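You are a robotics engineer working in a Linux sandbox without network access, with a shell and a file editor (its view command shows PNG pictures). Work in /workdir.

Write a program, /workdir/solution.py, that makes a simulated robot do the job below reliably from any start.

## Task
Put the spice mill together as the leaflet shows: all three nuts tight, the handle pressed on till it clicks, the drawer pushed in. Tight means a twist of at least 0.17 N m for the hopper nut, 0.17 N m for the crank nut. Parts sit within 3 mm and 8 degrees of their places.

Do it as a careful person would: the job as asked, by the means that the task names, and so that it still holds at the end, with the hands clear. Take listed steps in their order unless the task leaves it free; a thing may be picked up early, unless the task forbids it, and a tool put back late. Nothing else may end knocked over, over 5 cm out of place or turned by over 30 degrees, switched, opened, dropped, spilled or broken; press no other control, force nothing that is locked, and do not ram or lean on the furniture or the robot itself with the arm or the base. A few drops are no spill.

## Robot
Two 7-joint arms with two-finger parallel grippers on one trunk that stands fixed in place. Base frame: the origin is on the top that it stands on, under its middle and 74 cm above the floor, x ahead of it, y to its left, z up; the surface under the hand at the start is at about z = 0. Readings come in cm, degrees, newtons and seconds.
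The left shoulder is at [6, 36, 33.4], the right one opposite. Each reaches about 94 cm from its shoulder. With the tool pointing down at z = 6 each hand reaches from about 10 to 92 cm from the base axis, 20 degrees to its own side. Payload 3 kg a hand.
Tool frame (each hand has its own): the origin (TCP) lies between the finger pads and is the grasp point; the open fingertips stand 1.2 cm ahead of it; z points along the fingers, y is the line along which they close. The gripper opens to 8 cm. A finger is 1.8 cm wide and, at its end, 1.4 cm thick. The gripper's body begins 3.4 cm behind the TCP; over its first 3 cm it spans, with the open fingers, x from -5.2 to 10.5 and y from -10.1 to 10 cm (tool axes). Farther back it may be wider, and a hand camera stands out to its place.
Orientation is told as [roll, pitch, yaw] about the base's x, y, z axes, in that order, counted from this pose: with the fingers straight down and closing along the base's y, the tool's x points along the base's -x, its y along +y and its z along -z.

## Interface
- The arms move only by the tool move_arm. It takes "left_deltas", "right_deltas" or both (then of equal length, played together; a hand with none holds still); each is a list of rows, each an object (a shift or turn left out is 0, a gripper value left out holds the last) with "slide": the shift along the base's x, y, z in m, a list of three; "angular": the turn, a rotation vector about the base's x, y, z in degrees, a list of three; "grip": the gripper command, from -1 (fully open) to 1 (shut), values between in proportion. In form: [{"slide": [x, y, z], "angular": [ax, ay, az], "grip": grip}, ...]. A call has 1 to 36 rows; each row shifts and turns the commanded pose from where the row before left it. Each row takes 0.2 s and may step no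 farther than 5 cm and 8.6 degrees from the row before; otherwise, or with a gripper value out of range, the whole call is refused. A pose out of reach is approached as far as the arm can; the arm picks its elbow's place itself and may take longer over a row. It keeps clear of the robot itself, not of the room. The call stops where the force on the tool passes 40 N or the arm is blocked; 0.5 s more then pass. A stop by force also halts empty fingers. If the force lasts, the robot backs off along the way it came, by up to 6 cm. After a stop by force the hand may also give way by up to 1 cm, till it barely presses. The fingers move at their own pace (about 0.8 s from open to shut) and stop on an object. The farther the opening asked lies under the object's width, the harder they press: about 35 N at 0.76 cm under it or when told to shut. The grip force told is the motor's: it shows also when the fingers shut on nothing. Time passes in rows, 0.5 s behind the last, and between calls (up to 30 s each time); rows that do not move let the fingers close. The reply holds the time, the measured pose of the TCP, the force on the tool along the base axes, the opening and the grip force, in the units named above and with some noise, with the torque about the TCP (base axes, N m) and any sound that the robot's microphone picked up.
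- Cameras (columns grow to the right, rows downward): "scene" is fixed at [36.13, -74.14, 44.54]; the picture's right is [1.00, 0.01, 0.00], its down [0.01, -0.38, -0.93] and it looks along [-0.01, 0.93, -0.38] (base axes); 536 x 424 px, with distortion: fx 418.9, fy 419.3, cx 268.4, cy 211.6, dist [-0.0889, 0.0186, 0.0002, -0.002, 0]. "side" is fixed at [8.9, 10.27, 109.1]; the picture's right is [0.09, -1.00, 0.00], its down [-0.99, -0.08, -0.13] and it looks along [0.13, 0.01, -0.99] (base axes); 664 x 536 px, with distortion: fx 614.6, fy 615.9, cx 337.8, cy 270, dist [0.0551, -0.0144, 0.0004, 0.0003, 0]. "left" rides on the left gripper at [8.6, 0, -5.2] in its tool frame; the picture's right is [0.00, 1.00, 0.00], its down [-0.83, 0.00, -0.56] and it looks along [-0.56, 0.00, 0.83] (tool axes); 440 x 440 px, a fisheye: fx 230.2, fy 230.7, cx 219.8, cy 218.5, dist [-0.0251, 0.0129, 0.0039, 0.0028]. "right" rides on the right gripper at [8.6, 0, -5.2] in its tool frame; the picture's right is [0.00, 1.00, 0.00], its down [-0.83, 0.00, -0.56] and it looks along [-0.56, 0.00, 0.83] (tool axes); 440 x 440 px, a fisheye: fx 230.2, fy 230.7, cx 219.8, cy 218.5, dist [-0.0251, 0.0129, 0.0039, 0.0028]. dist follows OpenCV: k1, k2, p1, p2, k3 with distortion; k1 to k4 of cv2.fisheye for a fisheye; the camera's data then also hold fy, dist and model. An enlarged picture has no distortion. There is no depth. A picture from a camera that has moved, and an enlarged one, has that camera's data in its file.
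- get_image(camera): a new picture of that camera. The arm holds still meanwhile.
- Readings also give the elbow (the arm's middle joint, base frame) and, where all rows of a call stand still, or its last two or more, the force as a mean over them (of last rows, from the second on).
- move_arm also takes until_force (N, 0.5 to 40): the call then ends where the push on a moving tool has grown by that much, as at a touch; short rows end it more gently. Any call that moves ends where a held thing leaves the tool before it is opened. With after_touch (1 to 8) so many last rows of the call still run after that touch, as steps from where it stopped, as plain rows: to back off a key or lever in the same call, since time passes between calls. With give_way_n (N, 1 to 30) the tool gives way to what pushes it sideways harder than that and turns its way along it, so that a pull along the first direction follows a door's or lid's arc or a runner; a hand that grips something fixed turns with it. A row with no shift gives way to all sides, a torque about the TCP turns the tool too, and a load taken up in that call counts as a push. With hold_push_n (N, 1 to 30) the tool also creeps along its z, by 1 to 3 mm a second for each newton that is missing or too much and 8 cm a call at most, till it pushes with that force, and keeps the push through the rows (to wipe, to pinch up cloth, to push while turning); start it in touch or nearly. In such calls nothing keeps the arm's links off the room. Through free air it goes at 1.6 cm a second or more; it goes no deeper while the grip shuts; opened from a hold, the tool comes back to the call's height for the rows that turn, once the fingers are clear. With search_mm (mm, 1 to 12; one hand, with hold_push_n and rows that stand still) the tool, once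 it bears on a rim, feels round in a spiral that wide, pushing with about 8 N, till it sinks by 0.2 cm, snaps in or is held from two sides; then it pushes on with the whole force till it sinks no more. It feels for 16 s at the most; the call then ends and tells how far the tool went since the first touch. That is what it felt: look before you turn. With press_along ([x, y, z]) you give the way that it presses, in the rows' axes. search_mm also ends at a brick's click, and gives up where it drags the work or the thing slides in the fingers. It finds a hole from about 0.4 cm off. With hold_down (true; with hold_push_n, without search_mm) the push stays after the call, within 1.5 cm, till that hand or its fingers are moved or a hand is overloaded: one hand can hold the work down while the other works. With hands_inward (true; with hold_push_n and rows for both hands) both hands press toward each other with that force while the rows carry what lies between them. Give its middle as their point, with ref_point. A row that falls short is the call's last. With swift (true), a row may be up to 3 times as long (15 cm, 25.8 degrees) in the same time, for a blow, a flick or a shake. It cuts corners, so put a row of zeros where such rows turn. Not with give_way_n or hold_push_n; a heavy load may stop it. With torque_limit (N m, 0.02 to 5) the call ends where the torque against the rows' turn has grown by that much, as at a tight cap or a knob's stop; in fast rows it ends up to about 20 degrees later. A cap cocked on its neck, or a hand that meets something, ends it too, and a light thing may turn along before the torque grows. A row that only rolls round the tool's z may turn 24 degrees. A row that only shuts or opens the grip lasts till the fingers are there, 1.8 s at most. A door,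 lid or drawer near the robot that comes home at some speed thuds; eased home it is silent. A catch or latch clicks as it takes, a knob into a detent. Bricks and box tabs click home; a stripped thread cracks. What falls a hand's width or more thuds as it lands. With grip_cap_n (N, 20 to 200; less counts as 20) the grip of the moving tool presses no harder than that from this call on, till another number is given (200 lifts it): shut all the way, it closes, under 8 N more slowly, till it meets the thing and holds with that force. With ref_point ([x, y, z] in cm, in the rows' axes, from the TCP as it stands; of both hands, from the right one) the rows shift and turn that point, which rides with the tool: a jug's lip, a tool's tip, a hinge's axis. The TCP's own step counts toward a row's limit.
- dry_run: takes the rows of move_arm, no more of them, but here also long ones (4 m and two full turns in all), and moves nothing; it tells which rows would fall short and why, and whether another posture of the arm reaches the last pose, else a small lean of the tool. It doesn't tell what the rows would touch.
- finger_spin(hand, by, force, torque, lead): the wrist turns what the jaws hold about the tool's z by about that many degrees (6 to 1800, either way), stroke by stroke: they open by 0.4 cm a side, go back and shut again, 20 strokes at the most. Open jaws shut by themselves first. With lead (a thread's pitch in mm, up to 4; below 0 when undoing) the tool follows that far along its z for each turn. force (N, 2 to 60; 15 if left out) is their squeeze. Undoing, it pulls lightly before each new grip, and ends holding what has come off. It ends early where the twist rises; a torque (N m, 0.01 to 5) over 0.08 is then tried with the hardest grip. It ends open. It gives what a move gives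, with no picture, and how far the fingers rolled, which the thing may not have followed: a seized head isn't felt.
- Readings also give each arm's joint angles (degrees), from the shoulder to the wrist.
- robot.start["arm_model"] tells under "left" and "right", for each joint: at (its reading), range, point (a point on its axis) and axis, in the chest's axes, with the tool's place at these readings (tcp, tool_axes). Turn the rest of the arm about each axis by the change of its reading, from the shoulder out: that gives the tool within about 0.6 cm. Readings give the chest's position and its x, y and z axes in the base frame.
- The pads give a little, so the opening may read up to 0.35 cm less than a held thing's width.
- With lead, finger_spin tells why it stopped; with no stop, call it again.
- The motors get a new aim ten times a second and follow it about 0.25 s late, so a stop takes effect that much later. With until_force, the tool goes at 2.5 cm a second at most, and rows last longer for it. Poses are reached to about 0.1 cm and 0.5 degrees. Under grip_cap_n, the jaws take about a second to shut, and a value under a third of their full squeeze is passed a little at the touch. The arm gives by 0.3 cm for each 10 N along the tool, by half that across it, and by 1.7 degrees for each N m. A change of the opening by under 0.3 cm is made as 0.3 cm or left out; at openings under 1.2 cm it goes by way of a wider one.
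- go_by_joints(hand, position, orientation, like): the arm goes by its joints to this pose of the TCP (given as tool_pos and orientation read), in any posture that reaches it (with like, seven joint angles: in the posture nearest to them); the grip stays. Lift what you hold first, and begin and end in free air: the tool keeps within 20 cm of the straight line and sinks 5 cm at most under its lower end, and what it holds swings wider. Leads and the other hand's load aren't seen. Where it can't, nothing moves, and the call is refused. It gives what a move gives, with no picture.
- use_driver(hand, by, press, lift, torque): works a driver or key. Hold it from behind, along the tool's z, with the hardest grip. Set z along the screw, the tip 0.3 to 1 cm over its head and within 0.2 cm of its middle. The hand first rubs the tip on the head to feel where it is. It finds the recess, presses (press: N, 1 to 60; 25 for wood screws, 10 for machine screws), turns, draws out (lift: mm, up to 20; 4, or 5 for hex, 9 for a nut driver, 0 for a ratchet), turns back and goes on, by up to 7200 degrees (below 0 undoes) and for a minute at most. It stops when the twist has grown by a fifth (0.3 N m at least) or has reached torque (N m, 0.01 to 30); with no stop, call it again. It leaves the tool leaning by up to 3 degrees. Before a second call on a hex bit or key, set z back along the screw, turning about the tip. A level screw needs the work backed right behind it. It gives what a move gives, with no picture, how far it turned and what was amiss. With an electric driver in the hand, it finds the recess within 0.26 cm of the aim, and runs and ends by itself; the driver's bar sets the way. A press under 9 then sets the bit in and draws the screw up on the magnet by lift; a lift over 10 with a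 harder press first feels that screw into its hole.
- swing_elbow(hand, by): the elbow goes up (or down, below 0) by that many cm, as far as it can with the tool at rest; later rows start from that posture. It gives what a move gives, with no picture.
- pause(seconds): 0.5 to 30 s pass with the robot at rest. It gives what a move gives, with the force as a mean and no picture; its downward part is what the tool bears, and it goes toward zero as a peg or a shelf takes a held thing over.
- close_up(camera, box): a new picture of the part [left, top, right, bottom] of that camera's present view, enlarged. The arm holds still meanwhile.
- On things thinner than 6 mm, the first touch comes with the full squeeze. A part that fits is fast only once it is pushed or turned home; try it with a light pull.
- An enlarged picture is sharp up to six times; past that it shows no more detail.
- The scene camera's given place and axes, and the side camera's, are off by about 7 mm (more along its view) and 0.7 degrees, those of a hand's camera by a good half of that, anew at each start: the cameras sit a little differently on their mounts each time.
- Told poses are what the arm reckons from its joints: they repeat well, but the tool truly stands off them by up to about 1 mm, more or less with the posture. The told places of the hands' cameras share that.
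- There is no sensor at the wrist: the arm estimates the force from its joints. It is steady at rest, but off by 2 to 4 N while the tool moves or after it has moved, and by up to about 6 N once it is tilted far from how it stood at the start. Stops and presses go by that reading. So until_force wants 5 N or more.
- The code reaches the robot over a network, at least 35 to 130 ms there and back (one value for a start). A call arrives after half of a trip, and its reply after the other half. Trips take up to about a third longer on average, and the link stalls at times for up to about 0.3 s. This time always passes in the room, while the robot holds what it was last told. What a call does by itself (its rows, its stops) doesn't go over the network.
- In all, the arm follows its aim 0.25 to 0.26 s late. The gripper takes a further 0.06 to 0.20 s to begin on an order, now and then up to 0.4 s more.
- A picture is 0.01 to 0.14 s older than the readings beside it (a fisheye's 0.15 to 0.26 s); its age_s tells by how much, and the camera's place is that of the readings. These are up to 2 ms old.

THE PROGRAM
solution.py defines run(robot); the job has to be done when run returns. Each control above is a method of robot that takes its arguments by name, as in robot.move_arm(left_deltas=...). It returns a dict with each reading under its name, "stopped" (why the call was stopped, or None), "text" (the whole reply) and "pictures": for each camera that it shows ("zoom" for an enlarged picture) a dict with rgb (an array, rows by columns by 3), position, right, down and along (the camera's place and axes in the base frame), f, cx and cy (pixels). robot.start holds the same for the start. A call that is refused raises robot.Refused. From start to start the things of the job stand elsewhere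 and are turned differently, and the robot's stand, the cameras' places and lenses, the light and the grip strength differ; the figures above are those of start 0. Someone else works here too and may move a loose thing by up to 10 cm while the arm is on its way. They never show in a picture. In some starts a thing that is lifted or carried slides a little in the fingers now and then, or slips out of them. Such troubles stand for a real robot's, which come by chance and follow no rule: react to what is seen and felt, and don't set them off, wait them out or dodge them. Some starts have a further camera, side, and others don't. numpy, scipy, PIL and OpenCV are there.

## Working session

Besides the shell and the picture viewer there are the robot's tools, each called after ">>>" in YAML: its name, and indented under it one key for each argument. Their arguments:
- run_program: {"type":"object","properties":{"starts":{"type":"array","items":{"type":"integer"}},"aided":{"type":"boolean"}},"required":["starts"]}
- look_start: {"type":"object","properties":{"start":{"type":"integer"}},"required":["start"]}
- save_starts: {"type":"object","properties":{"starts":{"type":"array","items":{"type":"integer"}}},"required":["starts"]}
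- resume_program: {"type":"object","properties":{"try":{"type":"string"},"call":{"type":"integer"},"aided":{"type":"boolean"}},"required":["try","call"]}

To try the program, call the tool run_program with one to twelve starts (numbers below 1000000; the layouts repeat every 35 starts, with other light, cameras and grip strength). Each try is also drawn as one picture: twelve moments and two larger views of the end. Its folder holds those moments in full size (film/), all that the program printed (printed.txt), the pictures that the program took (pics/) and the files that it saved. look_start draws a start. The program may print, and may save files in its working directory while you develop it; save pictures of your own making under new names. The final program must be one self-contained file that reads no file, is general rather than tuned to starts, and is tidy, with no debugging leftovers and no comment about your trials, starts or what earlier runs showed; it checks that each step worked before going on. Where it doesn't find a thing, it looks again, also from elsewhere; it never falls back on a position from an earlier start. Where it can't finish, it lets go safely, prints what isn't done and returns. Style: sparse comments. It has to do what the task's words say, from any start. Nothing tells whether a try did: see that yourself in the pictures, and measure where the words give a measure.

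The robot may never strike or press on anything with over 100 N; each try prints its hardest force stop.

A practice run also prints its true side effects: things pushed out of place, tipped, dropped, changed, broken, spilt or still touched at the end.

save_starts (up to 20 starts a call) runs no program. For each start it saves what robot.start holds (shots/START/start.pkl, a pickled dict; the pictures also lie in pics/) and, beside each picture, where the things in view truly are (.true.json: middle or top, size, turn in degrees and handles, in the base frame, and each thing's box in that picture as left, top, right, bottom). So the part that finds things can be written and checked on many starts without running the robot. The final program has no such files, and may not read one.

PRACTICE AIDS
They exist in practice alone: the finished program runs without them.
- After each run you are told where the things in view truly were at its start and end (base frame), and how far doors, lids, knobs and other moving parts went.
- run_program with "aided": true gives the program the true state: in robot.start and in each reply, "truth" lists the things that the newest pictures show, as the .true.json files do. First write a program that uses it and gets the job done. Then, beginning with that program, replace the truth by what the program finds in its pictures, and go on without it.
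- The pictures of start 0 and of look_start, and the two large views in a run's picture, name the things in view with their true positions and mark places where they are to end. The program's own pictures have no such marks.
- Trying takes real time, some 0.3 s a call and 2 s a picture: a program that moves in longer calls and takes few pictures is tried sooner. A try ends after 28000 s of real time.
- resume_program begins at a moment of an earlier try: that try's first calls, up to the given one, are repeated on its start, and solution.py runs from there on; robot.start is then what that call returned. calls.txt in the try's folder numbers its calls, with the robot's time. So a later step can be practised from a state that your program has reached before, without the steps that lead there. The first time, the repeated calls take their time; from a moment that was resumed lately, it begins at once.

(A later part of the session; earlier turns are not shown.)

```bash
cd /workdir && wc -l src/*.py tools/*.py && cat src/a_geom.py src/b_arm.py
```

```text
    95 src/a_geom.py
   240 src/b_arm.py
   274 src/c_eye.py
   178 src/d_parts.py
   189 src/e_robot.py
    95 src/f_look.py
   272 src/g_move.py
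   302 src/h_steps.py
   187 src/i_drawer.py
    77 src/k_run.py
    56 tools/base.py
    15 tools/build.py
    30 tools/bundle.py
    83 tools/dbg.py
   101 tools/dims.py
     3 tools/ed.py
    53 tools/fake.py
    31 tools/kin.py
    44 tools/lib.py
    12 tools/m.py
    26 tools/map.py
    10 tools/mont.py
    19 tools/ov_arm.py
    10 tools/t_a.py
    17 tools/t_b.py
    19 tools/t_cal.py
    19 tools/t_case.py
    12 tools/t_fing.py
     7 tools/t_g.py
     7 tools/t_plan.py
    14 tools/t_room.py
     7 tools/x_0.py
    38 tools/x_1.py
    31 tools/x_2.py
    18 tools/x_3.py
    44 tools/x_cal.py
    45 tools/x_explore.py
  2680 total
"""Assembles the spice mill with two arms. Lengths are in cm, angles in degrees."""
import collections
import contextlib
import copy
import functools
import itertools

import cv2
import numpy as np
from scipy.spatial.transform import Rotation

X, Y, Z = np.eye(3)
DOWN = np.diag([-1.0, 1.0, -1.0, 1.0])
HANDS = ('left', 'right')


class Failed(Exception):
    """A step did not work out."""


# ---------------------------------------------------------------- geometry

def best(scored):
    return scored[0]


def norm(v):
    return np.linalg.norm(v, axis=-1)


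def unit(v):
    return v / (norm(v)[..., None] + 1e-12)


def wrap(angle, period=360):
    return (angle + period / 2) % period - period / 2


def about(axis, angle):
    """Rotation matrices about the coordinate axis 0, 1 or 2."""
    a = np.radians(angle)
    j, k = (axis + 1) % 3, (axis + 2) % 3
    R = np.zeros(np.shape(a) + (3, 3))
    R[..., axis, axis] = 1
    R[..., j, j] = R[..., k, k] = np.cos(a)
    R[..., k, j] = np.sin(a)
    R[..., j, k] = -np.sin(a)
    return R


def frame(p, R):
    T = np.eye(4)
    T[:3, :3], T[:3, 3] = R, p
    return T


def at(x=0.0, y=0.0, z=0.0, yaw=0.0, pitch=0.0, roll=0.0):
    return frame((x, y, z), about(2, yaw) @ about(1, pitch) @ about(0, roll))


def inv(T):
    return frame(-T[:3, 3] @ T[:3, :3], T[:3, :3].T)


def apply(T, points):
    return np.asarray(points, float) @ T[:3, :3].T + T[:3, 3]


def shifted(T, by):
    return frame(T[:3, 3] + by, T[:3, :3])


def turn(vector):
    return Rotation.from_rotvec(vector, degrees=True).as_matrix()


def turn_between(A, B):
    return Rotation.from_matrix(B[:3, :3] @ A[:3, :3].T).as_rotvec(degrees=True)


def angle_between(a, b):
    return np.degrees(np.arctan2(norm(np.cross(a, b)), np.dot(a, b)))


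def heading(v):
    return np.degrees(np.arctan2(v[1], v[0]))


def yaw_of(T):
    return heading(T[:3, 0])


def blend(A, B, s):
    return frame(A[:3, 3] + s * (B[:3, 3] - A[:3, 3]), turn(s * turn_between(A, B)) @ A[:3, :3])


# ---------------------------------------------------------------- arm model

LINKS = np.array([[0, 0, 0], [0, 0, 0], [0, 0, 0], [8.25, 0, 31.6], [-8.25, 0, 38.4], [0, 0, 0], [-8.8, 0, 20.7]])


def bead(a, b, radius, count):
    return [(*p, radius) for p in np.linspace(a, b, count)]


# Spheres (x, y, z, radius) in the frame of each joint; the last frame is the tool's.
LINK_SPHERES = {
    0: bead((0, -6, 0), (0, 6, 0), 6.8, 3),
    2: bead((0, 0, 9), (0, 0, 22), 6.5, 3),
    3: bead((0, -5.5, 0), (0, 5.5, 0), 6.8, 3) + bead((-8.25, 0, 8), (-8.25, 0, 16), 6.5, 2),
    4: bead((0, 0, -16), (0, 0, -8), 7.0, 2) + bead((0, -6, 0), (0, 6, 0), 5.4, 4),
    6: bead((0, 0, -24.5), (0, 0, -14), 5.0, 3) + bead((0, -6, -12.5), (0, 6, -12.5), 3.6, 2)
    + bead((0, -7.3, -8.2), (0, 7.3, -8.2), 3.4, 6) + bead((0, -8.4, -5.3), (0, 8.4, -5.3), 2.3, 11)
    + [(-3.6, 0, -7.6, 2.4), (5.5, 0, -8.2, 1.6), (9.2, 0, -6.2, 2.0)],
}
OWNER = np.concatenate([[link] * len(spheres) for link, spheres in LINK_SPHERES.items()])
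LINK_RADII = np.concatenate([np.array(spheres)[:, 3] for spheres in LINK_SPHERES.values()])


def finger_spheres(width):
    shape = [(-0.4, 0.7, 0.6, 0.7), (0.4, 0.7, 0.6, 0.7), (0, 0.9, -0.6, 1.0), (0, 1.5, -2.2, 1.3)]
    return np.array([(x, side * (width / 2 + y), z, r) for side in (-1, 1) for x, y, z, r in shape])


class Kinematics:
    def __init__(self, model, chest):
        self.shoulder = chest + model['point'][0]
        limit = np.array([125, 100, 115, 176, 142, 155, 166])[:, None]
        self.range = np.clip(np.array(model['range'], float), -limit, limit)
        self.sign = np.where(np.arange(7) % 2, 1.0, np.sign(model['axis'][0][2]))

    def frames(self, q):
        b = np.asarray(q, float) * self.sign
        p, R, out = self.shoulder + np.zeros(b.shape[:-1] + (3,)), np.eye(3), []
        for i in range(7):
            p = p + R @ LINKS[i]
            R = R @ about(2 - i % 2, b[..., i])
            out.append((p, R))
        return out

    def tool(self, q):
        return frame(*self.frames(q)[-1])

    def slack(self, q):
        return np.minimum(q - self.range[:, 0], self.range[:, 1] - q)

    def postures(self, T, step=3.0):
        """All joint angles that put the tool at T, sampled along the last joint."""
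        last = np.arange(*self.range[6], step) * self.sign[6]
        b7 = np.tile(last, 4)
        wrist_side, shoulder_side = np.repeat([[1, 1, -1, -1], [1, -1, 1, -1]], len(last), axis=1)
        R6 = T[:3, :3] @ about(2, -b7)
        wrist = T[:3, 3] - self.shoulder - R6 @ LINKS[6]
        upper, fore = norm(LINKS[3]), norm(LINKS[4])
        with np.errstate(invalid='ignore'):
            b4 = np.degrees(np.arccos((norm(wrist) ** 2 - upper ** 2 - fore ** 2) / (2 * upper * fore)))
            b4 += angle_between(LINKS[3], LINKS[4])
            v4 = about(1, -b4) @ LINKS[3] + LINKS[4]
            v6 = np.einsum('nji,nj->ni', R6, wrist)
            sin5 = -v6[:, 1] / v4[:, 0]
            cos5 = wrist_side * np.sqrt(1 - sin5 ** 2)
        b5 = np.degrees(np.arctan2(sin5, cos5))
        b6 = np.degrees(np.arctan2(v4[:, 0] * cos5, v4[:, 2]) - np.arctan2(v6[:, 0], v6[:, 2]))
        b6 = wrap(b6 - 70) + 70
        R3 = R6 @ about(1, -b6) @ about(2, -b5) @ about(1, -b4) * shoulder_side[:, None, None]
        b1 = np.degrees(np.arctan2(R3[:, 1, 2], R3[:, 0, 2]))
        b2 = shoulder_side * np.degrees(np.arccos(np.clip(R3[:, 2, 2] * shoulder_side, -1, 1)))
        b3 = np.degrees(np.arctan2(R3[:, 2, 1], -R3[:, 2, 0]))
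        q = np.c_[b1, b2, b3, b4, b5, b6, b7] * self.sign
        return q[(self.slack(q) > 2).all(1)]

    def awkwardness(self, q):
        near_limit = np.maximum(0, 1 - self.slack(q) / [20, 20, 20, 10, 20, 15, 20]) ** 2
        stretched = np.maximum(0, 65 - q[..., 3]) / 25
        return (q[..., 0] / 90) ** 4 + (q[..., 2] / 70) ** 2 + (q[..., 4] / 110) ** 2 + 2 * near_limit.sum(-1) + stretched ** 2

    def spheres(self, q, extra):
        """Centres and radii that cover the arm, with extra spheres riding on the tool."""
        frames = self.frames(np.atleast_2d(q))
        centres = []
        for link, spheres in (*LINK_SPHERES.items(), (6, extra)):
            p, R = frames[link]
            centres.append(p[:, None] + np.asarray(spheres)[:, :3] @ R.transpose(0, 2, 1))
        return np.concatenate(centres, 1), np.r_[LINK_RADII, extra[:, 3]]


def block(T, half, rounding=0.0):
    """A box about T with rounded upright edges; a cylinder where the rounding is its half width."""
    return T, np.array(half, float), rounding


def block_distance(blk, points):
    T, half, rounding = blk
    d = np.abs((points - T[:3, 3]) @ T[:3, :3]) - half
    dx, dy = d[..., 0] + rounding, d[..., 1] + rounding
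    flat = np.hypot(np.maximum(dx, 0), np.maximum(dy, 0)) + np.minimum(np.maximum(dx, dy), 0) - rounding
    return np.hypot(np.maximum(flat, 0), np.maximum(d[..., 2], 0)) + np.minimum(np.maximum(flat, d[..., 2]), 0)


def gap(blocks, points):
    return min(block_distance(blk, points).min() for blk in blocks)


def stand_blocks(shoulders):
    blocks = [block(at(z=5), (5.8, 5.8, 5), 5.8), block(at(-2.5, 0, 11.3), (11, 3.2, 2.2)),
              block(at(-12.8, 0, 48, pitch=-19.5), (2.5, 2.5, 40), 2.5)]
    for x, y, _ in shoulders:
        blocks += [block(at(x, y, 14), (6.5, 6.5, 14), 6.5), block(at(x - 3.5, y, 7.5), (13.5, 10, 7.5), 10)]
    return blocks


class Room:
    """What one arm has to keep clear of, and the search for postures and paths in it."""

    def __init__(self, arm, extra, blocks, stand, other):
        self.arm, self.extra, self.blocks, self.stand, self.other = arm, extra, blocks, stand, other

    def clearance(self, q):
        c, r = self.arm.spheres(q, self.extra)
        owner = np.r_[OWNER, [7] * len(self.extra)]
        clear = np.where(owner < 7, c[..., 2] - r, 9.0)
        for blk in self.blocks:
            clear = np.minimum(clear, block_distance(blk, c) - r)
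        clear -= np.where(owner < 6, 1.5, 0.0)
        far, near = owner >= 3, owner <= 2
        for blk in self.stand:
            clear[:, far] = np.minimum(clear[:, far], block_distance(blk, c[:, far]) - r[far] - 0.3)
        wrist = (owner >= 4) & (np.arange(len(r)) > np.argmax(owner == 4) + 1)
        own = norm(c[:, wrist, None] - c[:, None, near]) - r[wrist, None] - r[near]
        oc, orad = self.other
        square = (c ** 2).sum(-1)[..., None] + (oc ** 2).sum(-1) - 2 * c @ oc.T
        other = np.sqrt(np.maximum(square, 0)) - r[:, None] - orad - 1.0
        return np.minimum(clear.min(1), np.minimum(own.min((1, 2)), other.min((1, 2))))

    def follow(self, poses, start=None, roomy=1.5):
        """Best continuous postures through these tool poses as (cost, postures), or None."""
        steps = [poses[0]]
        for A, B in zip(poses, poses[1:]):
            count = int(max(norm(B[:3, 3] - A[:3, 3]) / 3, norm(turn_between(A, B)) / 15)) + 1
            steps += [blend(A, B, (i + 1) / count) for i in range(count)]
        chain = self.arm.postures(steps[0], 6.0) if start is None else np.array([start])
        chain = chain[np.argsort(self.arm.awkwardness(chain))[:40], None]
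        for T in steps[1:]:
            options = self.arm.postures(T)
            if not len(options) or not len(chain):
                return None
            jump = norm(chain[:, -1, None] - options)
            chain = np.concatenate([chain, options[jump.argmin(1), None]], 1)[jump.min(1) < 32]
        if not len(chain):
            return None
        cost = self.arm.awkwardness(chain).max(1)
        order = np.argsort(cost)
        for pick in (order[:3], order[3::2]):
            if len(pick):
                clear = self.clearance(chain[pick].reshape(-1, 7)).reshape(len(pick), -1).min(1)
                total = np.where(clear > 0, cost[pick] + 2 * np.maximum(0, 1 - clear / roomy) ** 2, np.inf)
                if np.isfinite(total.min()):
                    return total.min(), chain[pick[total.argmin()]]
        return None

    def path(self, start, goal):
        """Joint waypoints from start to goal."""
        for margin in (2.0, 1.0, 0.4):
            points = self.path_with(start, goal, margin)
            if points:
                return points
        raise Failed('no free path')

    def path_with(self, start, goal, margin):
        ends = np.minimum(self.clearance(np.array([start, goal])) - 0.15, margin)

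        def free(a, b):
            q = np.linspace(a, b, int(np.abs(b - a) @ [1, 1, 0.8, 0.8, 0.4, 0.4, 0.2] / 2) + 2)
            need = np.minimum(ends[0] + margin / 50 * norm(q - start), ends[1] + margin / 50 * norm(q - goal))
            need = np.minimum(need, margin)
            return all((self.clearance(q[s]) >= need[s]).all() for s in (slice(None, None, 7), slice(None)))

        if free(start, goal):
            return [goal]
        raised = [self.raised(q) for q in (start, goal)]
        for a, b in sorted(itertools.product(*raised), key=lambda ab: norm(ab[0] - start) + norm(ab[1] - goal)):
            if free(start, a) and free(b, goal) and free(a, b):
                return self.shortened([start, a, b, goal], free)
        return self.shortened(self.grow(start, goal, raised, free), free)

    def raised(self, q):
        T, out = self.arm.tool(q), [q]
        outward = unit((T[:3, 3] - self.arm.shoulder) * (1, 1, 0))
        for by in (6 * Z, 14 * Z, 24 * Z, 8 * Z + 10 * outward):
            options = self.arm.postures(shifted(T, by))
            if len(options):
                out.append(options[norm(options - q).argmin()])
        return out

    def grow(self, start, goal, raised, free):
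        """Two random trees that grow toward each other."""
        rng = np.random.default_rng(0)
        trees = [[(root, None)] + [(q, 0) for q in more[1:] if free(root, q)]
                 for root, more in zip((start, goal), raised)]

        def extend(tree, aim, steps):
            index = norm(np.array([q for q, _ in tree]) - aim).argmin()
            for _ in range(steps):
                q = tree[index][0]
                new = q + (aim - q) * min(1, 30 / (norm(aim - q) + 1e-9))
                if not free(q, new):
                    break
                tree.append((new, index))
                index = len(tree) - 1
                if norm(new - aim) < 1e-6:
                    break
            return index

        def branch(tree, index):
            return [] if index is None else [tree[index][0]] + branch(tree, tree[index][1])

        for i in range(500):
            aim = start + rng.uniform() * (goal - start) + rng.normal(0, 20 + i / 10, 7)
            aim = np.clip(aim, self.arm.range[:, 0] + 6, np.minimum(self.arm.range[:, 1] - 6, 168))
            aim[5] = min(aim[5], 130)
            a, b = i % 2, 1 - i % 2
            tips = {a: extend(trees[a], aim, 2)}
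            tips[b] = extend(trees[b], trees[a][tips[a]][0], 20)
            if norm(trees[0][tips[0]][0] - trees[1][tips[1]][0]) < 1e-6:
                return branch(trees[0], tips[0])[::-1] + branch(trees[1], tips[1])[1:]
        return []

    @staticmethod
    def shortened(points, free):
        out, i = [], 0
        while i < len(points) - 1:
            i = next(j for j in range(len(points) - 1, i, -1) if j == i + 1 or free(points[i], points[j]))
            out.append(points[i])
        return out
```

```bash
cd /workdir && cat src/c_eye.py src/d_parts.py
```

```text
# ---------------------------------------------------------------- pictures and model fitting

class View:
    """A picture with its camera; mount corrects the camera's told place."""

    def __init__(self, picture, mount=np.eye(4)):
        self.rgb = picture['rgb']
        axes = Rotation.from_matrix(np.c_[picture['right'], picture['down'], picture['along']]).as_matrix()
        self.told, self.mount = frame(picture['position'], axes), mount
        self.focal = np.array([picture['f'], picture.get('fy', picture['f'])])
        self.centre = np.array([picture['cx'], picture['cy']])
        self.lens, self.dist = picture.get('model'), picture.get('dist')
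        self.size = np.array(self.rgb.shape[1::-1])
        self.slopes = {}

    @property
    def pose(self):
        return self.told @ self.mount

    def pixels(self, local):
        xy, z = local[..., :2], local[..., 2:]
        if self.lens == 'fisheye':
            r = norm(xy)[..., None] + 1e-9
            t = np.arctan2(r, z)
            xy = xy / r * t * np.polyval([*self.dist[::-1], 1], t * t)
        else:
            xy = xy / np.maximum(z, 1e-3)
            if self.dist is not None:
                xy = xy * np.polyval([self.dist[1], self.dist[0], 1], np.minimum(norm(xy)[..., None] ** 2, 2))
        return xy * self.focal + self.centre

    def project(self, points):
        return self.pixels(apply(inv(self.pose), points))

    def inside(self, uv, border=3):
        return ((uv > border) & (uv < self.size - 1 - border)).all(-1)

    def slope(self, blur):
        """Colour gradients along the columns and the rows."""
        if blur not in self.slopes:
            image = cv2.GaussianBlur(np.log(self.rgb.astype(np.float32) + 25), (0, 0), blur)
            self.slopes[blur] = [cv2.Sobel(image, cv2.CV_32F, *d, scale=blur * 2.5 / 8) for d in ((1, 0), (0, 1))]
        return self.slopes[blur]

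    def ridges(self, spread):
        """Edge strength for eight directions, shrunk so that a pixel is about this spread; and its scale."""
        shrink = 2 ** int(np.clip(np.log2(spread / 1.2), 0, 3))
        if ('ridges', shrink) not in self.slopes:
            gx, gy = self.slope(1.0 if shrink < 4 else 2.0)
            xx, xy, yy = ((a * b).mean(2) for a, b in ((gx, gx), (gx, gy), (gy, gy)))
            layers = []
            for a in np.arange(8) * np.pi / 8:
                across = np.maximum(xx * np.cos(a) ** 2 + xy * np.sin(2 * a) + yy * np.sin(a) ** 2, 0)
                layer = saturate(np.sqrt(across), 2 * np.sqrt(np.maximum(xx + yy - across, 0))).astype(np.float32)
                layer = cv2.dilate(layer, np.ones((shrink | 1, shrink | 1), np.uint8))[::shrink, ::shrink]
                layers.append(np.pad(cv2.GaussianBlur(layer, (0, 0), 0.8), 1))
            self.slopes['ridges', shrink] = np.array(layers)
        return self.slopes['ridges', shrink], shrink

    def contrast(self, uv, normal, blur):
        """Step in log brightness across and along lines through these pixels."""
        gx, gy = (sample(g, uv) for g in self.slope(blur))
        nx, ny = normal[..., :1], normal[..., 1:]
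        return norm(gx * nx + gy * ny) / 3 ** 0.5, norm(gy * nx - gx * ny) / 3 ** 0.5


def sample(image, uv):
    flat = uv.reshape(-1, 2).astype(np.float32)
    padded = np.r_[flat, np.zeros((-len(flat) % 1024, 2), np.float32)].reshape(-1, 1024, 2)
    values = cv2.remap(image, padded, None, cv2.INTER_LINEAR)
    return values.reshape(-1, *image.shape[2:])[:len(flat)].reshape(uv.shape[:-1] + image.shape[2:])


def saturate(across, along, level=0.06):
    square = np.maximum(across - 0.7 * along, 0) ** 2
    return square / (square + level ** 2)


class Mesh:
    """Surfaces, each stretched over closed loops with equally many points, and loops marked on them."""

    def __init__(self, *surfaces, marks=()):
        triangles, edges, normals = [], [], []
        for loop in marks:
            edges.append(np.stack([loop, np.roll(loop, -1, 0)], 1))
            normals.append(np.tile([X, Y], (len(loop), 1, 1)))
        for loops in surfaces:
            a = np.array(loops, float)
            b = np.roll(a, -1, 1)
            n = np.cross(b[1:] - a[:-1], a[1:] - b[:-1])
            n = np.where(norm(n)[..., None] > 1e-9, unit(n), np.nan)
            triangles += [np.stack(t, 2).reshape(-1, 3, 3) for t in ((a[:-1], b[:-1], b[1:]), (a[:-1], b[1:], a[1:]))]
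            for ends, sides in (((a[1:-1], b[1:-1]), (n[:-1], n[1:])), ((a[:-1], a[1:]), (np.roll(n, 1, 1), n))):
                edges.append(np.stack(ends, 2).reshape(-1, 2, 3))
                normals.append(np.stack(sides, 2).reshape(-1, 2, 3))
        triangles, edges, normals = map(np.concatenate, (triangles, edges, normals))
        self.triangles = triangles[norm(np.cross(*(triangles[:, 1:] - triangles[:, :1]).transpose(1, 0, 2))) > 1e-6]
        bend = (normals[:, 0] * normals[:, 1]).sum(-1)
        keep = (bend < 0.9999) & (norm(edges[:, 1] - edges[:, 0]) > 1e-4)
        self.edges, self.normals, self.sharp = edges[keep], normals[keep], bend[keep] < 0.55
        self.points = np.unique(self.triangles.reshape(-1, 3).round(2), axis=0)

    def joined(self, other, T):
        both = copy.copy(self)
        for name in ('triangles', 'edges', 'points'):
            setattr(both, name, np.r_[getattr(self, name), apply(T, getattr(other, name))])
        both.normals, both.sharp = np.r_[self.normals, other.normals @ T[:3, :3].T], np.r_[self.sharp, other.sharp]
        return both

    def hides(self, eye, points):
        corners = (self.triangles - eye).transpose(0, 2, 1)
        corners = corners[np.abs(np.linalg.det(corners)) > 1e-6]
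        rays = (points - eye).astype(np.float32)
        a, b, c = (rays @ row.T for row in np.linalg.inv(corners).astype(np.float32).transpose(1, 0, 2))
        return ((np.minimum(np.minimum(a, b), c) > -1e-4) & (a + b + c > 1 + 0.08 / norm(rays)[:, None])).any(1)

    def outline(self, eye):
        """The creases and the contour edges as seen from eye."""
        facing = np.einsum('eij,ej->ei', self.normals, self.edges.mean(1) - eye)
        return self.edges[self.sharp | (facing.prod(1) < 0)]


def traced(view, mesh, T, screens=(), count=300):
    """Points and tangents on the outline that shows in this view, less what the screens (mesh, pose) hide."""
    eye = view.pose[:3, 3]
    edges = mesh.outline(apply(inv(T), eye))
    run = edges[:, 1] - edges[:, 0]
    seen = norm(np.cross(run, unit(edges.mean(1) - apply(inv(T), eye)))) + 1e-6
    end = np.cumsum(seen)
    s = (np.arange(10 * count) + 0.5) * end[-1] / (10 * count)
    i = np.searchsorted(end, s)
    points, tangents = edges[i, 1] - run[i] * ((end[i] - s) / seen[i])[:, None], unit(run[i])
    keep = np.flatnonzero(view.inside(view.project(apply(T, points))))
    keep = keep[::len(keep) // (2 * count) + 1]
    for screen, S in ((mesh, T), *screens):
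        keep = keep[~screen.hides(apply(inv(S), eye), apply(inv(S) @ T, points[keep]))]
    return points[keep], tangents[keep]


def drawn(view, T, points, tangents):
    uv = view.project(apply(T, points))
    run = unit(view.project(apply(T, points + 0.01 * tangents)) - uv)
    return uv, run[:, ::-1] * (1, -1)


def matched(view, uv, normal, reach):
    """Offset to the likeliest edge on each normal, and its weight."""
    blur = 1.0 if reach < 5 else 2.0
    t = np.arange(-int(2.5 * reach / blur) - 2, int(2.5 * reach / blur) + 3) * blur
    across, along = view.contrast(uv[:, None] + t[:, None] * normal[:, None], normal[:, None], blur)
    peak = (across[:, 1:-1] >= across[:, 2:]) & (across[:, 1:-1] > across[:, :-2])
    worth = (saturate(across, along) * (1 + np.minimum(across, 0.5)) * np.exp(-t * t / 2 / reach ** 2))[:, 1:-1] * peak
    rows, i = np.arange(len(uv)), worth.argmax(1)
    a, b, c = (across[rows, i + k] for k in range(3))
    return t[i + 1] + blur * np.clip((a - c) / (2 * (a - 2 * b + c) - 1e-9), -0.5, 0.5), worth[rows, i]


def nudge(x):
    return frame(x[:3], turn(x[3:]))


def fit(views, mesh, pose_of, spread, reach=0.4, screens=(), count=300, mount_of=None, start=None):
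    """Finds the parameters, each with this spread about zero, that lay the mesh on the views' edges.

    pose_of(x, view) gives the mesh's pose; returns x and the share of the outline that is seen.
    """
    spread = np.array(spread, float)
    x = np.zeros(len(spread)) if start is None else np.array(start, float)

    def pose(x, view):
        if mount_of:
            view.mount = mount_of(x)
        return pose_of(x, view)

    for stage, share in enumerate((1, 0.7, 0.5, 0.35, 0.25, 0.15, 0.1, 0.05, 0.0, 0.0, 0.0)):
        if stage in (0, 4, 8):
            lines = [traced(v, mesh, pose(x, v), screens(v) if callable(screens) else screens, count) for v in views]
        H, g, found = np.diag(spread ** -2.0), -x / spread ** 2, [np.zeros(20)]
        for view, (points, tangents) in zip(views, lines):
            if len(points) < 5:
                continue
            T = pose(x, view)
            uv, normal = drawn(view, T, points, tangents)
            pixels = max(1.3, share * reach * view.focal[0] / norm(apply(T, points[0]) - view.pose[:3, 3]))
            offset, weight = matched(view, uv, normal, pixels)
            J = np.stack([((view.project(apply(pose(x + d, view), points)) - uv) * normal).sum(1) / 1e-3
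                          for d in 1e-3 * np.eye(len(x))], 1)
            found.append(np.minimum(weight, 1))
            weight = weight * 60 / count / pixels ** 2
            H, g = H + J.T @ (J * weight[:, None]), g + J.T @ (weight * offset)
        x = x + np.linalg.solve(H, g)
    for view in views:
        pose(x, view)
    return x, np.concatenate(found).mean()


def grid(reach, step, axes=(X, Y)):
    steps = np.arange(-int(reach / step), int(reach / step) + 1) * step
    shifts = np.array(list(itertools.product(steps, repeat=len(axes)))) @ np.array(axes)
    return shifts[norm(shifts) <= reach + 1e-6]


def search(view, mesh, poses, shifts, step, screens=(), keep=1):
    """The poses, each tried with all these shifts, whose outlines best meet the view's edges, as (score, pose)."""
    eye, found = view.pose, []
    layers, shrink = view.ridges(step * view.focal[0] / norm(poses[0][:3, 3] - eye[:3, 3]))
    for T in poses:
        points, tangents = traced(view, mesh, T, screens, 90)
        if len(points) < 10:
            continue
        normal = drawn(view, T, points, tangents)[1]
        way = np.round(np.arctan2(normal[:, 1], normal[:, 0]) * 8 / np.pi).astype(int) % 8
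        local = apply(inv(eye) @ T, points).astype(np.float32) + (shifts @ eye[:3, :3]).astype(np.float32)[:, None]
        cells = np.clip(view.pixels(local) / shrink + 1.5, 0, np.array(layers.shape[:0:-1]) - 1).astype(int)
        score = layers[way, cells[..., 1], cells[..., 0]].sum(1) / (len(points) + 5)
        for _ in range(keep):
            best = score.argmax()
            found.append((score[best], shifted(T, shifts[best])))
            score = np.where(norm(shifts - shifts[best]) > 2.1 * step, score, 0)
    return sorted(found, key=lambda item: -item[0])[:keep]


def refine(views, mesh, T, spread, reach=0.3, screens=(), axes=np.eye(3), pivot=(0, 0, 0)):
    """Fits a pose near T; spread is that of the shifts along and the turns about these axes."""
    centre = apply(T, pivot)

    def pose_of(x, _=None):
        R = turn(axes @ x[3:])
        return frame(centre + axes @ x[:3] + R @ (T[:3, 3] - centre), R @ T[:3, :3])

    x, score = fit(views, mesh, pose_of, np.maximum(spread, 1e-3), reach, screens)
    return score, pose_of(x)


def lifted(outline, z):
    return np.c_[outline, np.full(len(outline), z)]


def circle(radius, x=0.0, count=36):
    a = np.linspace(0, 2 * np.pi, count, endpoint=False)
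    return np.c_[x + radius * np.cos(a), radius * np.sin(a)]


def oblong(hx, hy, rounding=0.0, x=0.0, y=0.0):
    arc = np.linspace(0, 90, 6) if rounding else np.array([45.0])
    a = np.radians(np.concatenate([arc + 90 * k for k in range(4)]))
    corner = np.repeat([(1, 1), (-1, 1), (-1, -1), (1, -1)], len(arc), 0) * (hx - rounding, hy - rounding)
    return corner + rounding * np.c_[np.cos(a), np.sin(a)] + (x, y)


def polygon(angles, sides):
    """Where rays at these angles meet a convex outline given by its sides (heading, distance)."""
    a, (normal, distance) = np.radians(angles), np.array(sides, float).T
    r = 1 / (np.cos(a[:, None] - np.radians(normal)) / distance).max(1)
    return np.c_[r * np.cos(a), r * np.sin(a)]


def regular(angles, count, distance):
    return polygon(angles, [(360 / count * k, distance) for k in range(count)])


def stack(*layers):
    return [lifted(outline, z) for outline, z in layers]


def prism(outline, low, high):
    middle = 0 * outline + outline.mean(0)
    return stack((middle, low), (outline, low), (outline, high), (middle, high))


def lathe(*profile, x=0.0, count=36):
    return stack(*[(circle(r, x, count), z) for r, z in profile])


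# ---------------------------------------------------------------- the parts
# Each part's frame has its origin on its axis, level with its foot. Fronts face -y.

CASE_TOP, BEARING, STUD_X, STUD_TOP, FRONT, SILL = 8.6, 6.42, 7.2, 10.5, -5.49, 1.0


def on_front(half_width, low, high):
    return apply(at(0, FRONT, roll=90), lifted(oblong(half_width, (high - low) / 2, y=(high + low) / 2), 0))


def case_mesh():
    corner = heading((8.65, -FRONT))
    angles = np.sort(np.r_[0:360:10, corner, 180 - corner, 180 + corner, 360 - corner])
    body = polygon(angles, [(0, 8.65), (90, -FRONT), (180, 8.65), (270, -FRONT)])
    pocket, bore = regular(angles, 6, 2.15), 1.7 * unit(body)
    wood = stack((0.9 * body, SILL), (body, SILL), (body, CASE_TOP), (pocket * 1.043, CASE_TOP),
                 (pocket, CASE_TOP - 0.1), (pocket, 6.9), (bore, 6.9), (bore, 5.5))
    studs = [lathe((0.3, CASE_TOP), (0.3, STUD_TOP - 0.1), (0.22, STUD_TOP), (0, STUD_TOP), x=x, count=16)
             for x in (STUD_X, -STUD_X)]
    return Mesh(prism(oblong(9.49, 6.6, 0.3), 0.2, 0.8), wood, prism(oblong(2.5, 0.81), 5.6, BEARING), *studs,
                marks=[lifted(circle(0.48), BEARING), lifted(pocket, CASE_TOP - 0.1),
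                       on_front(4.28, SILL, 4.55), on_front(4.0, 4.95, 6.55)])


def hopper_mesh():
    quarter = np.array([(8.7, 0.84), (8.62, 1.13), (8.42, 1.38), (8.16, 1.53), (2.9, 2.85)])
    half = np.r_[quarter, quarter[::-1] * (-1, 1)]
    holes = [lifted(circle(0.36, x, 16), 0.47) for x in (STUD_X, -STUD_X)]
    bowl = lathe((2.85, 0.47), (2.76, 0.47), (3.6, 4.5), (3.3, 4.5), (2.46, 0.47))
    return Mesh(prism(np.r_[half, -half], 0, 0.47), bowl,
                marks=[lifted(oblong(3.18, 0.9), 4.5), lifted(circle(0.55), 4.5), *holes])


def spindle_mesh():
    return Mesh(lathe((0, 0), (0.25, 0), (0.33, 0.1), (0.33, 0.95), (1.3, 0.95), (1.3, 1.62), (0.665, 3.58),
                      (0.5, 3.58), (0.5, 8.9), (0, 8.9), count=24),
                prism(oblong(0.354, 0.354), 8.9, 9.68),
                lathe((0.293, 9.68), (0.293, 10.7), (0.21, 10.78), (0, 10.78), count=16))


def ring_mesh():
    flats = regular(np.arange(0, 360, 10), 6, 2.1)
    return Mesh(stack((0.9 * flats, 0), (flats, 0), (flats, 2.4), (circle(1.65), 2.4), (circle(1.28), 1.2),
                      (circle(1.45), 0), (0.9 * flats, 0)), marks=[lifted(circle(1.28), 1.2)])


def crank_mesh():
    hub, tip = oblong(4.63, 0.89, 0.42, 3.59), oblong(4.63, 0.89, 0.7, 3.59)
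    return Mesh(prism(np.r_[tip[:6], hub[6:18], tip[18:]], 0, 0.78),
                lathe((0.4, 0.78), (0.4, 2.28), (0.3, 2.38), (0, 2.38), x=STUD_X, count=16),
                marks=[lifted(oblong(0.385, 0.385), 0.78)])


def drawer_mesh():
    outer, inner = oblong(4.17, 4.7, 0.25, y=4.7), oblong(3.85, 4.38, 0.05, y=4.7)
    middle = 0 * outer + (0, 4.7)
    knob = lathe((0.45, 0), (0.45, 0.8), (0.87, 1.18), (0.87, 1.98), (0, 1.98), count=24)
    return Mesh(stack((middle, 0), (outer, 0), (outer, 3.25), (inner, 3.25), (inner, 0.4), (middle, 0.4)),
                prism(oblong(4.78, 0.37, y=-0.5), 0, 3.75), apply(at(0, -0.87, 1.92, roll=90), knob))


def washer(radius, hole, height, bevel):
    return Mesh(lathe((0.9, 0), (radius - bevel, 0), (radius, bevel), (radius, height - bevel),
                      (radius - bevel, height), (hole, height), (hole, 0), (0.9, 0)))


def post(radius, low, high, x=0.0, y=0.0):
    return block(at(x, y, (low + high) / 2), (radius, radius, (high - low) / 2), radius)


def slab(hx, hy, low, high, x=0.0, y=0.0):
    return block(at(x, y, (low + high) / 2), (hx, hy, (high - low) / 2))


def across(width, z, yaws=range(0, 360, 20), x=0.0, y=0.0):
    """Holds (frame, width): the pads meet at the frame's origin, closing along its y."""
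    return [(at(x, y, z, yaw), width) for yaw in yaws]


def endwise(width):
    return [(at(z=width / 2, roll=roll), width) for roll in (90, -90)]


class Kind:
    """A part's shape and how it is handled.

    The mesh is to see it by, the blocks to avoid it and the spheres to carry it. A turn by period maps it on
    itself (0: any turn). It is fitted by one of its holds and may be shifted about by the spare ones too.
    Besides upright it can lie in the rests given as (pitch, roll). The jaws open by play round it, and it counts
    as seen where a share sure of its outline shows.
    """

    def __init__(self, name, mesh, blocks, spheres=(), period=360, holds=(), spare=(), rests=(), play=1.6, sure=0.42):
        self.name, self.mesh, self.blocks, self.period = name, mesh, blocks, period
        self.play, self.sure = play, sure
        self.holds, self.spare = list(holds), list(spare)
        self.spheres = np.array(spheres, float).reshape(-1, 4)
        self.middle = (mesh.points.min(0) + mesh.points.max(0)) / 2
        self.radius = norm(mesh.points - self.middle).max()
        self.rests = []
        for pitch, roll in ((0, 0), *rests):
            T = at(pitch=pitch, roll=roll)
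            self.rests.append(shifted(T, -np.r_[apply(T, self.middle)[:2], apply(T, mesh.points)[:, 2].min()]))

    def spread(self, width):
        return min(width + self.play, 8)


CASE = Kind('case', case_mesh(),
            [slab(9.5, 6.6, 0, SILL), slab(8.7, 5.5, 0, CASE_TOP), post(0.3, 8, STUD_TOP, STUD_X),
             post(0.3, 8, STUD_TOP, -STUD_X)], sure=0.3)
HOLDER = Kind('holder', Mesh(prism(oblong(3, 3), 0, 1.8)), [slab(3, 3, 0, 1.8)], period=90)
SPINDLE = Kind('spindle', spindle_mesh(), [post(1.3, 1, 3), post(0.5, 0, 9), post(0.35, 9, 10.8)],
               [(0, 0, 1.5, 1.5)] + bead((0, 0, 4), (0, 0, 10), 0.7, 4), 90,
               across(1.0, 7.65, range(0, 360, 30)), rests=[(96.3, 0)], sure=0.26)
RING = Kind('burr ring', ring_mesh(), [post(2.4, 0, 2.4)], [(*p, 1.2, 1.2) for p in circle(1.3, count=6)], 60,
            across(4.2, 1.75, range(30, 360, 60)), endwise(2.4), [(90, 0), (180, 0)])
HOPPER = Kind('hopper', hopper_mesh(), [slab(8.7, 1.9, 0, 0.5), slab(5.5, 2.8, 0, 0.5), post(3.6, 0, 4.5)],
              [(0, 0, 3.3, 3.3)] + [(x, y, 1, 1) for x in (-7.8, -5.5, 5.5, 7.8) for y in (-1, 1)], 180,
              across(1.8, 4.3, (0, 180)) + across(7.0, 4.4), rests=[(0, 99.5), (180, 0)], play=0.9)
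NUT = Kind('hopper nut', washer(1.25, 0.32, 1.3, 0.07), [post(1.25, 0, 1.3)], [(0, 0, 1.2, 1.2)], 0,
           across(2.4, 1.0), rests=[(90, 0)])
COLLAR = Kind('collar', washer(1.2, 0.535, 1.1, 0.06), [post(1.2, 0, 1.1)], [(0, 0, 1.2, 1.2)], 0,
              across(2.35, 1.0), rests=[(90, 0)])
CRANK = Kind('crank', crank_mesh(), [slab(4.65, 0.9, 0, 0.8, 3.6), post(0.4, 0, 2.4, STUD_X)],
             bead((-0.2, 0, 0.9), (7.4, 0, 0.9), 0.9, 6), 360, across(1.78, 1.0, (0, 180), x=1.6),
             across(1.78, 0.5, (0, 180), x=4) + across(0.8, 1.9, (60, 90, 120, 240, 270, 300), x=STUD_X),
             [(0, 90), (0, -90), (-11.4, 180)], sure=0.3)
CAP = Kind('crank nut', Mesh(lathe((0, 1.4), (0.32, 1.4), (0.32, 0), (1.25, 0), (1.25, 1.24), (1.11, 1.68),
                                   (0.65, 1.9), (0, 2.0)), marks=[lifted(circle(1.11), 1.68)]),
           [post(1.25, 0, 2)], [(0, 0, 1.25, 1.25)], 0, across(2.4, 1.0), rests=[(90, 0), (180, 0)])
HANDLE = Kind('handle', Mesh(lathe((0, 1.7), (0.41, 1.7), (0.41, 0), (0.96, 0), (1.21, 0.8), (1.315, 1.9),
                                   (1.3, 3.0), (0.77, 3.5), (0, 3.52))),
              [post(1.3, 0, 3.5)], [(0, 0, 1.2, 1.15), (0, 0, 2.3, 1.25)], 0,
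              across(2.6, 2.3), endwise(3.5), [(94, 0), (180, 0)])
DRAWER = Kind('drawer', drawer_mesh(),
              [slab(4.2, 4.7, 0, 3.3, y=4.7), slab(4.8, 0.45, 0, 3.8, y=-0.45), slab(0.9, 1, 1, 2.8, y=-1.9)],
              [(x, y, 1.8, 1.8) for x in (-3, 0, 3) for y in (0.5, 3, 5.5, 8)], 360,
              across(1.74, 1.92, (90, 270), y=-2.45) + across(0.32, 2.3, (90, 270), 4, 2.3)
              + across(0.32, 2.3, (90, 270), -4, 2.3), across(0.32, 2.3, (0, 180), 0, 9.24), [(90, 0), (-90, 0), (180, 0)],
              sure=0.33)
MILL = Kind('mill', CASE.mesh, CASE.blocks + [post(3.6, 8, 13.1), post(1.3, 8, 17.2), slab(8.5, 1.3, 8, 10.5),
                                              slab(4.2, 0.9, 14.3, 15.2, 4), post(1.35, 15, 18.6, STUD_X)])
LEAFLET = Kind('leaflet', Mesh(apply(at(roll=54.5), prism(oblong(21, 16.2, y=16.2), -0.3, 0))),
               [block(at(roll=54.5) @ at(0, 16.2, -1), (21.5, 16.6, 1.4)), slab(15, 5, 0, 12, y=15),
                slab(150, 5, 0, 150, y=27)])


class Part:
    """A thing on the table; once it is fitted, seat is its pose on the case."""

    def __init__(self, kind, pose=None):
        self.kind, self.pose, self.seat = kind, pose, None
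        self.tried, self.to_turn = [], 0

    def grudge(self, hand, grasp):
        """An extra cost for grasps like those already tried."""
        return sum(0.4 for h, g in self.tried if h is hand and norm(turn_between(g, grasp)) < 25)

    @property
    def middle(self):
        return apply(self.pose, self.kind.middle)

    @property
    def points(self):
        return apply(self.pose, self.kind.mesh.points)

    @property
    def blocks(self):
        return [(self.pose @ T, half, rounding) for T, half, rounding in self.kind.blocks]


def gripper_mesh(width):
    fingers = [prism(oblong(hx, hy, y=side * (width / 2 + y)), low, high) for side in (-1, 1)
               for hx, hy, y, low, high in ((1.0, 0.72, 0.66, -0.7, 1.25), (1.15, 0.8, 1.5, -1.8, -0.6), (1.2, 1.0, 1.9, -4, -1.7))]
    return Mesh(*fingers, prism(oblong(2.1, 10.2), -9, -3.3))
```

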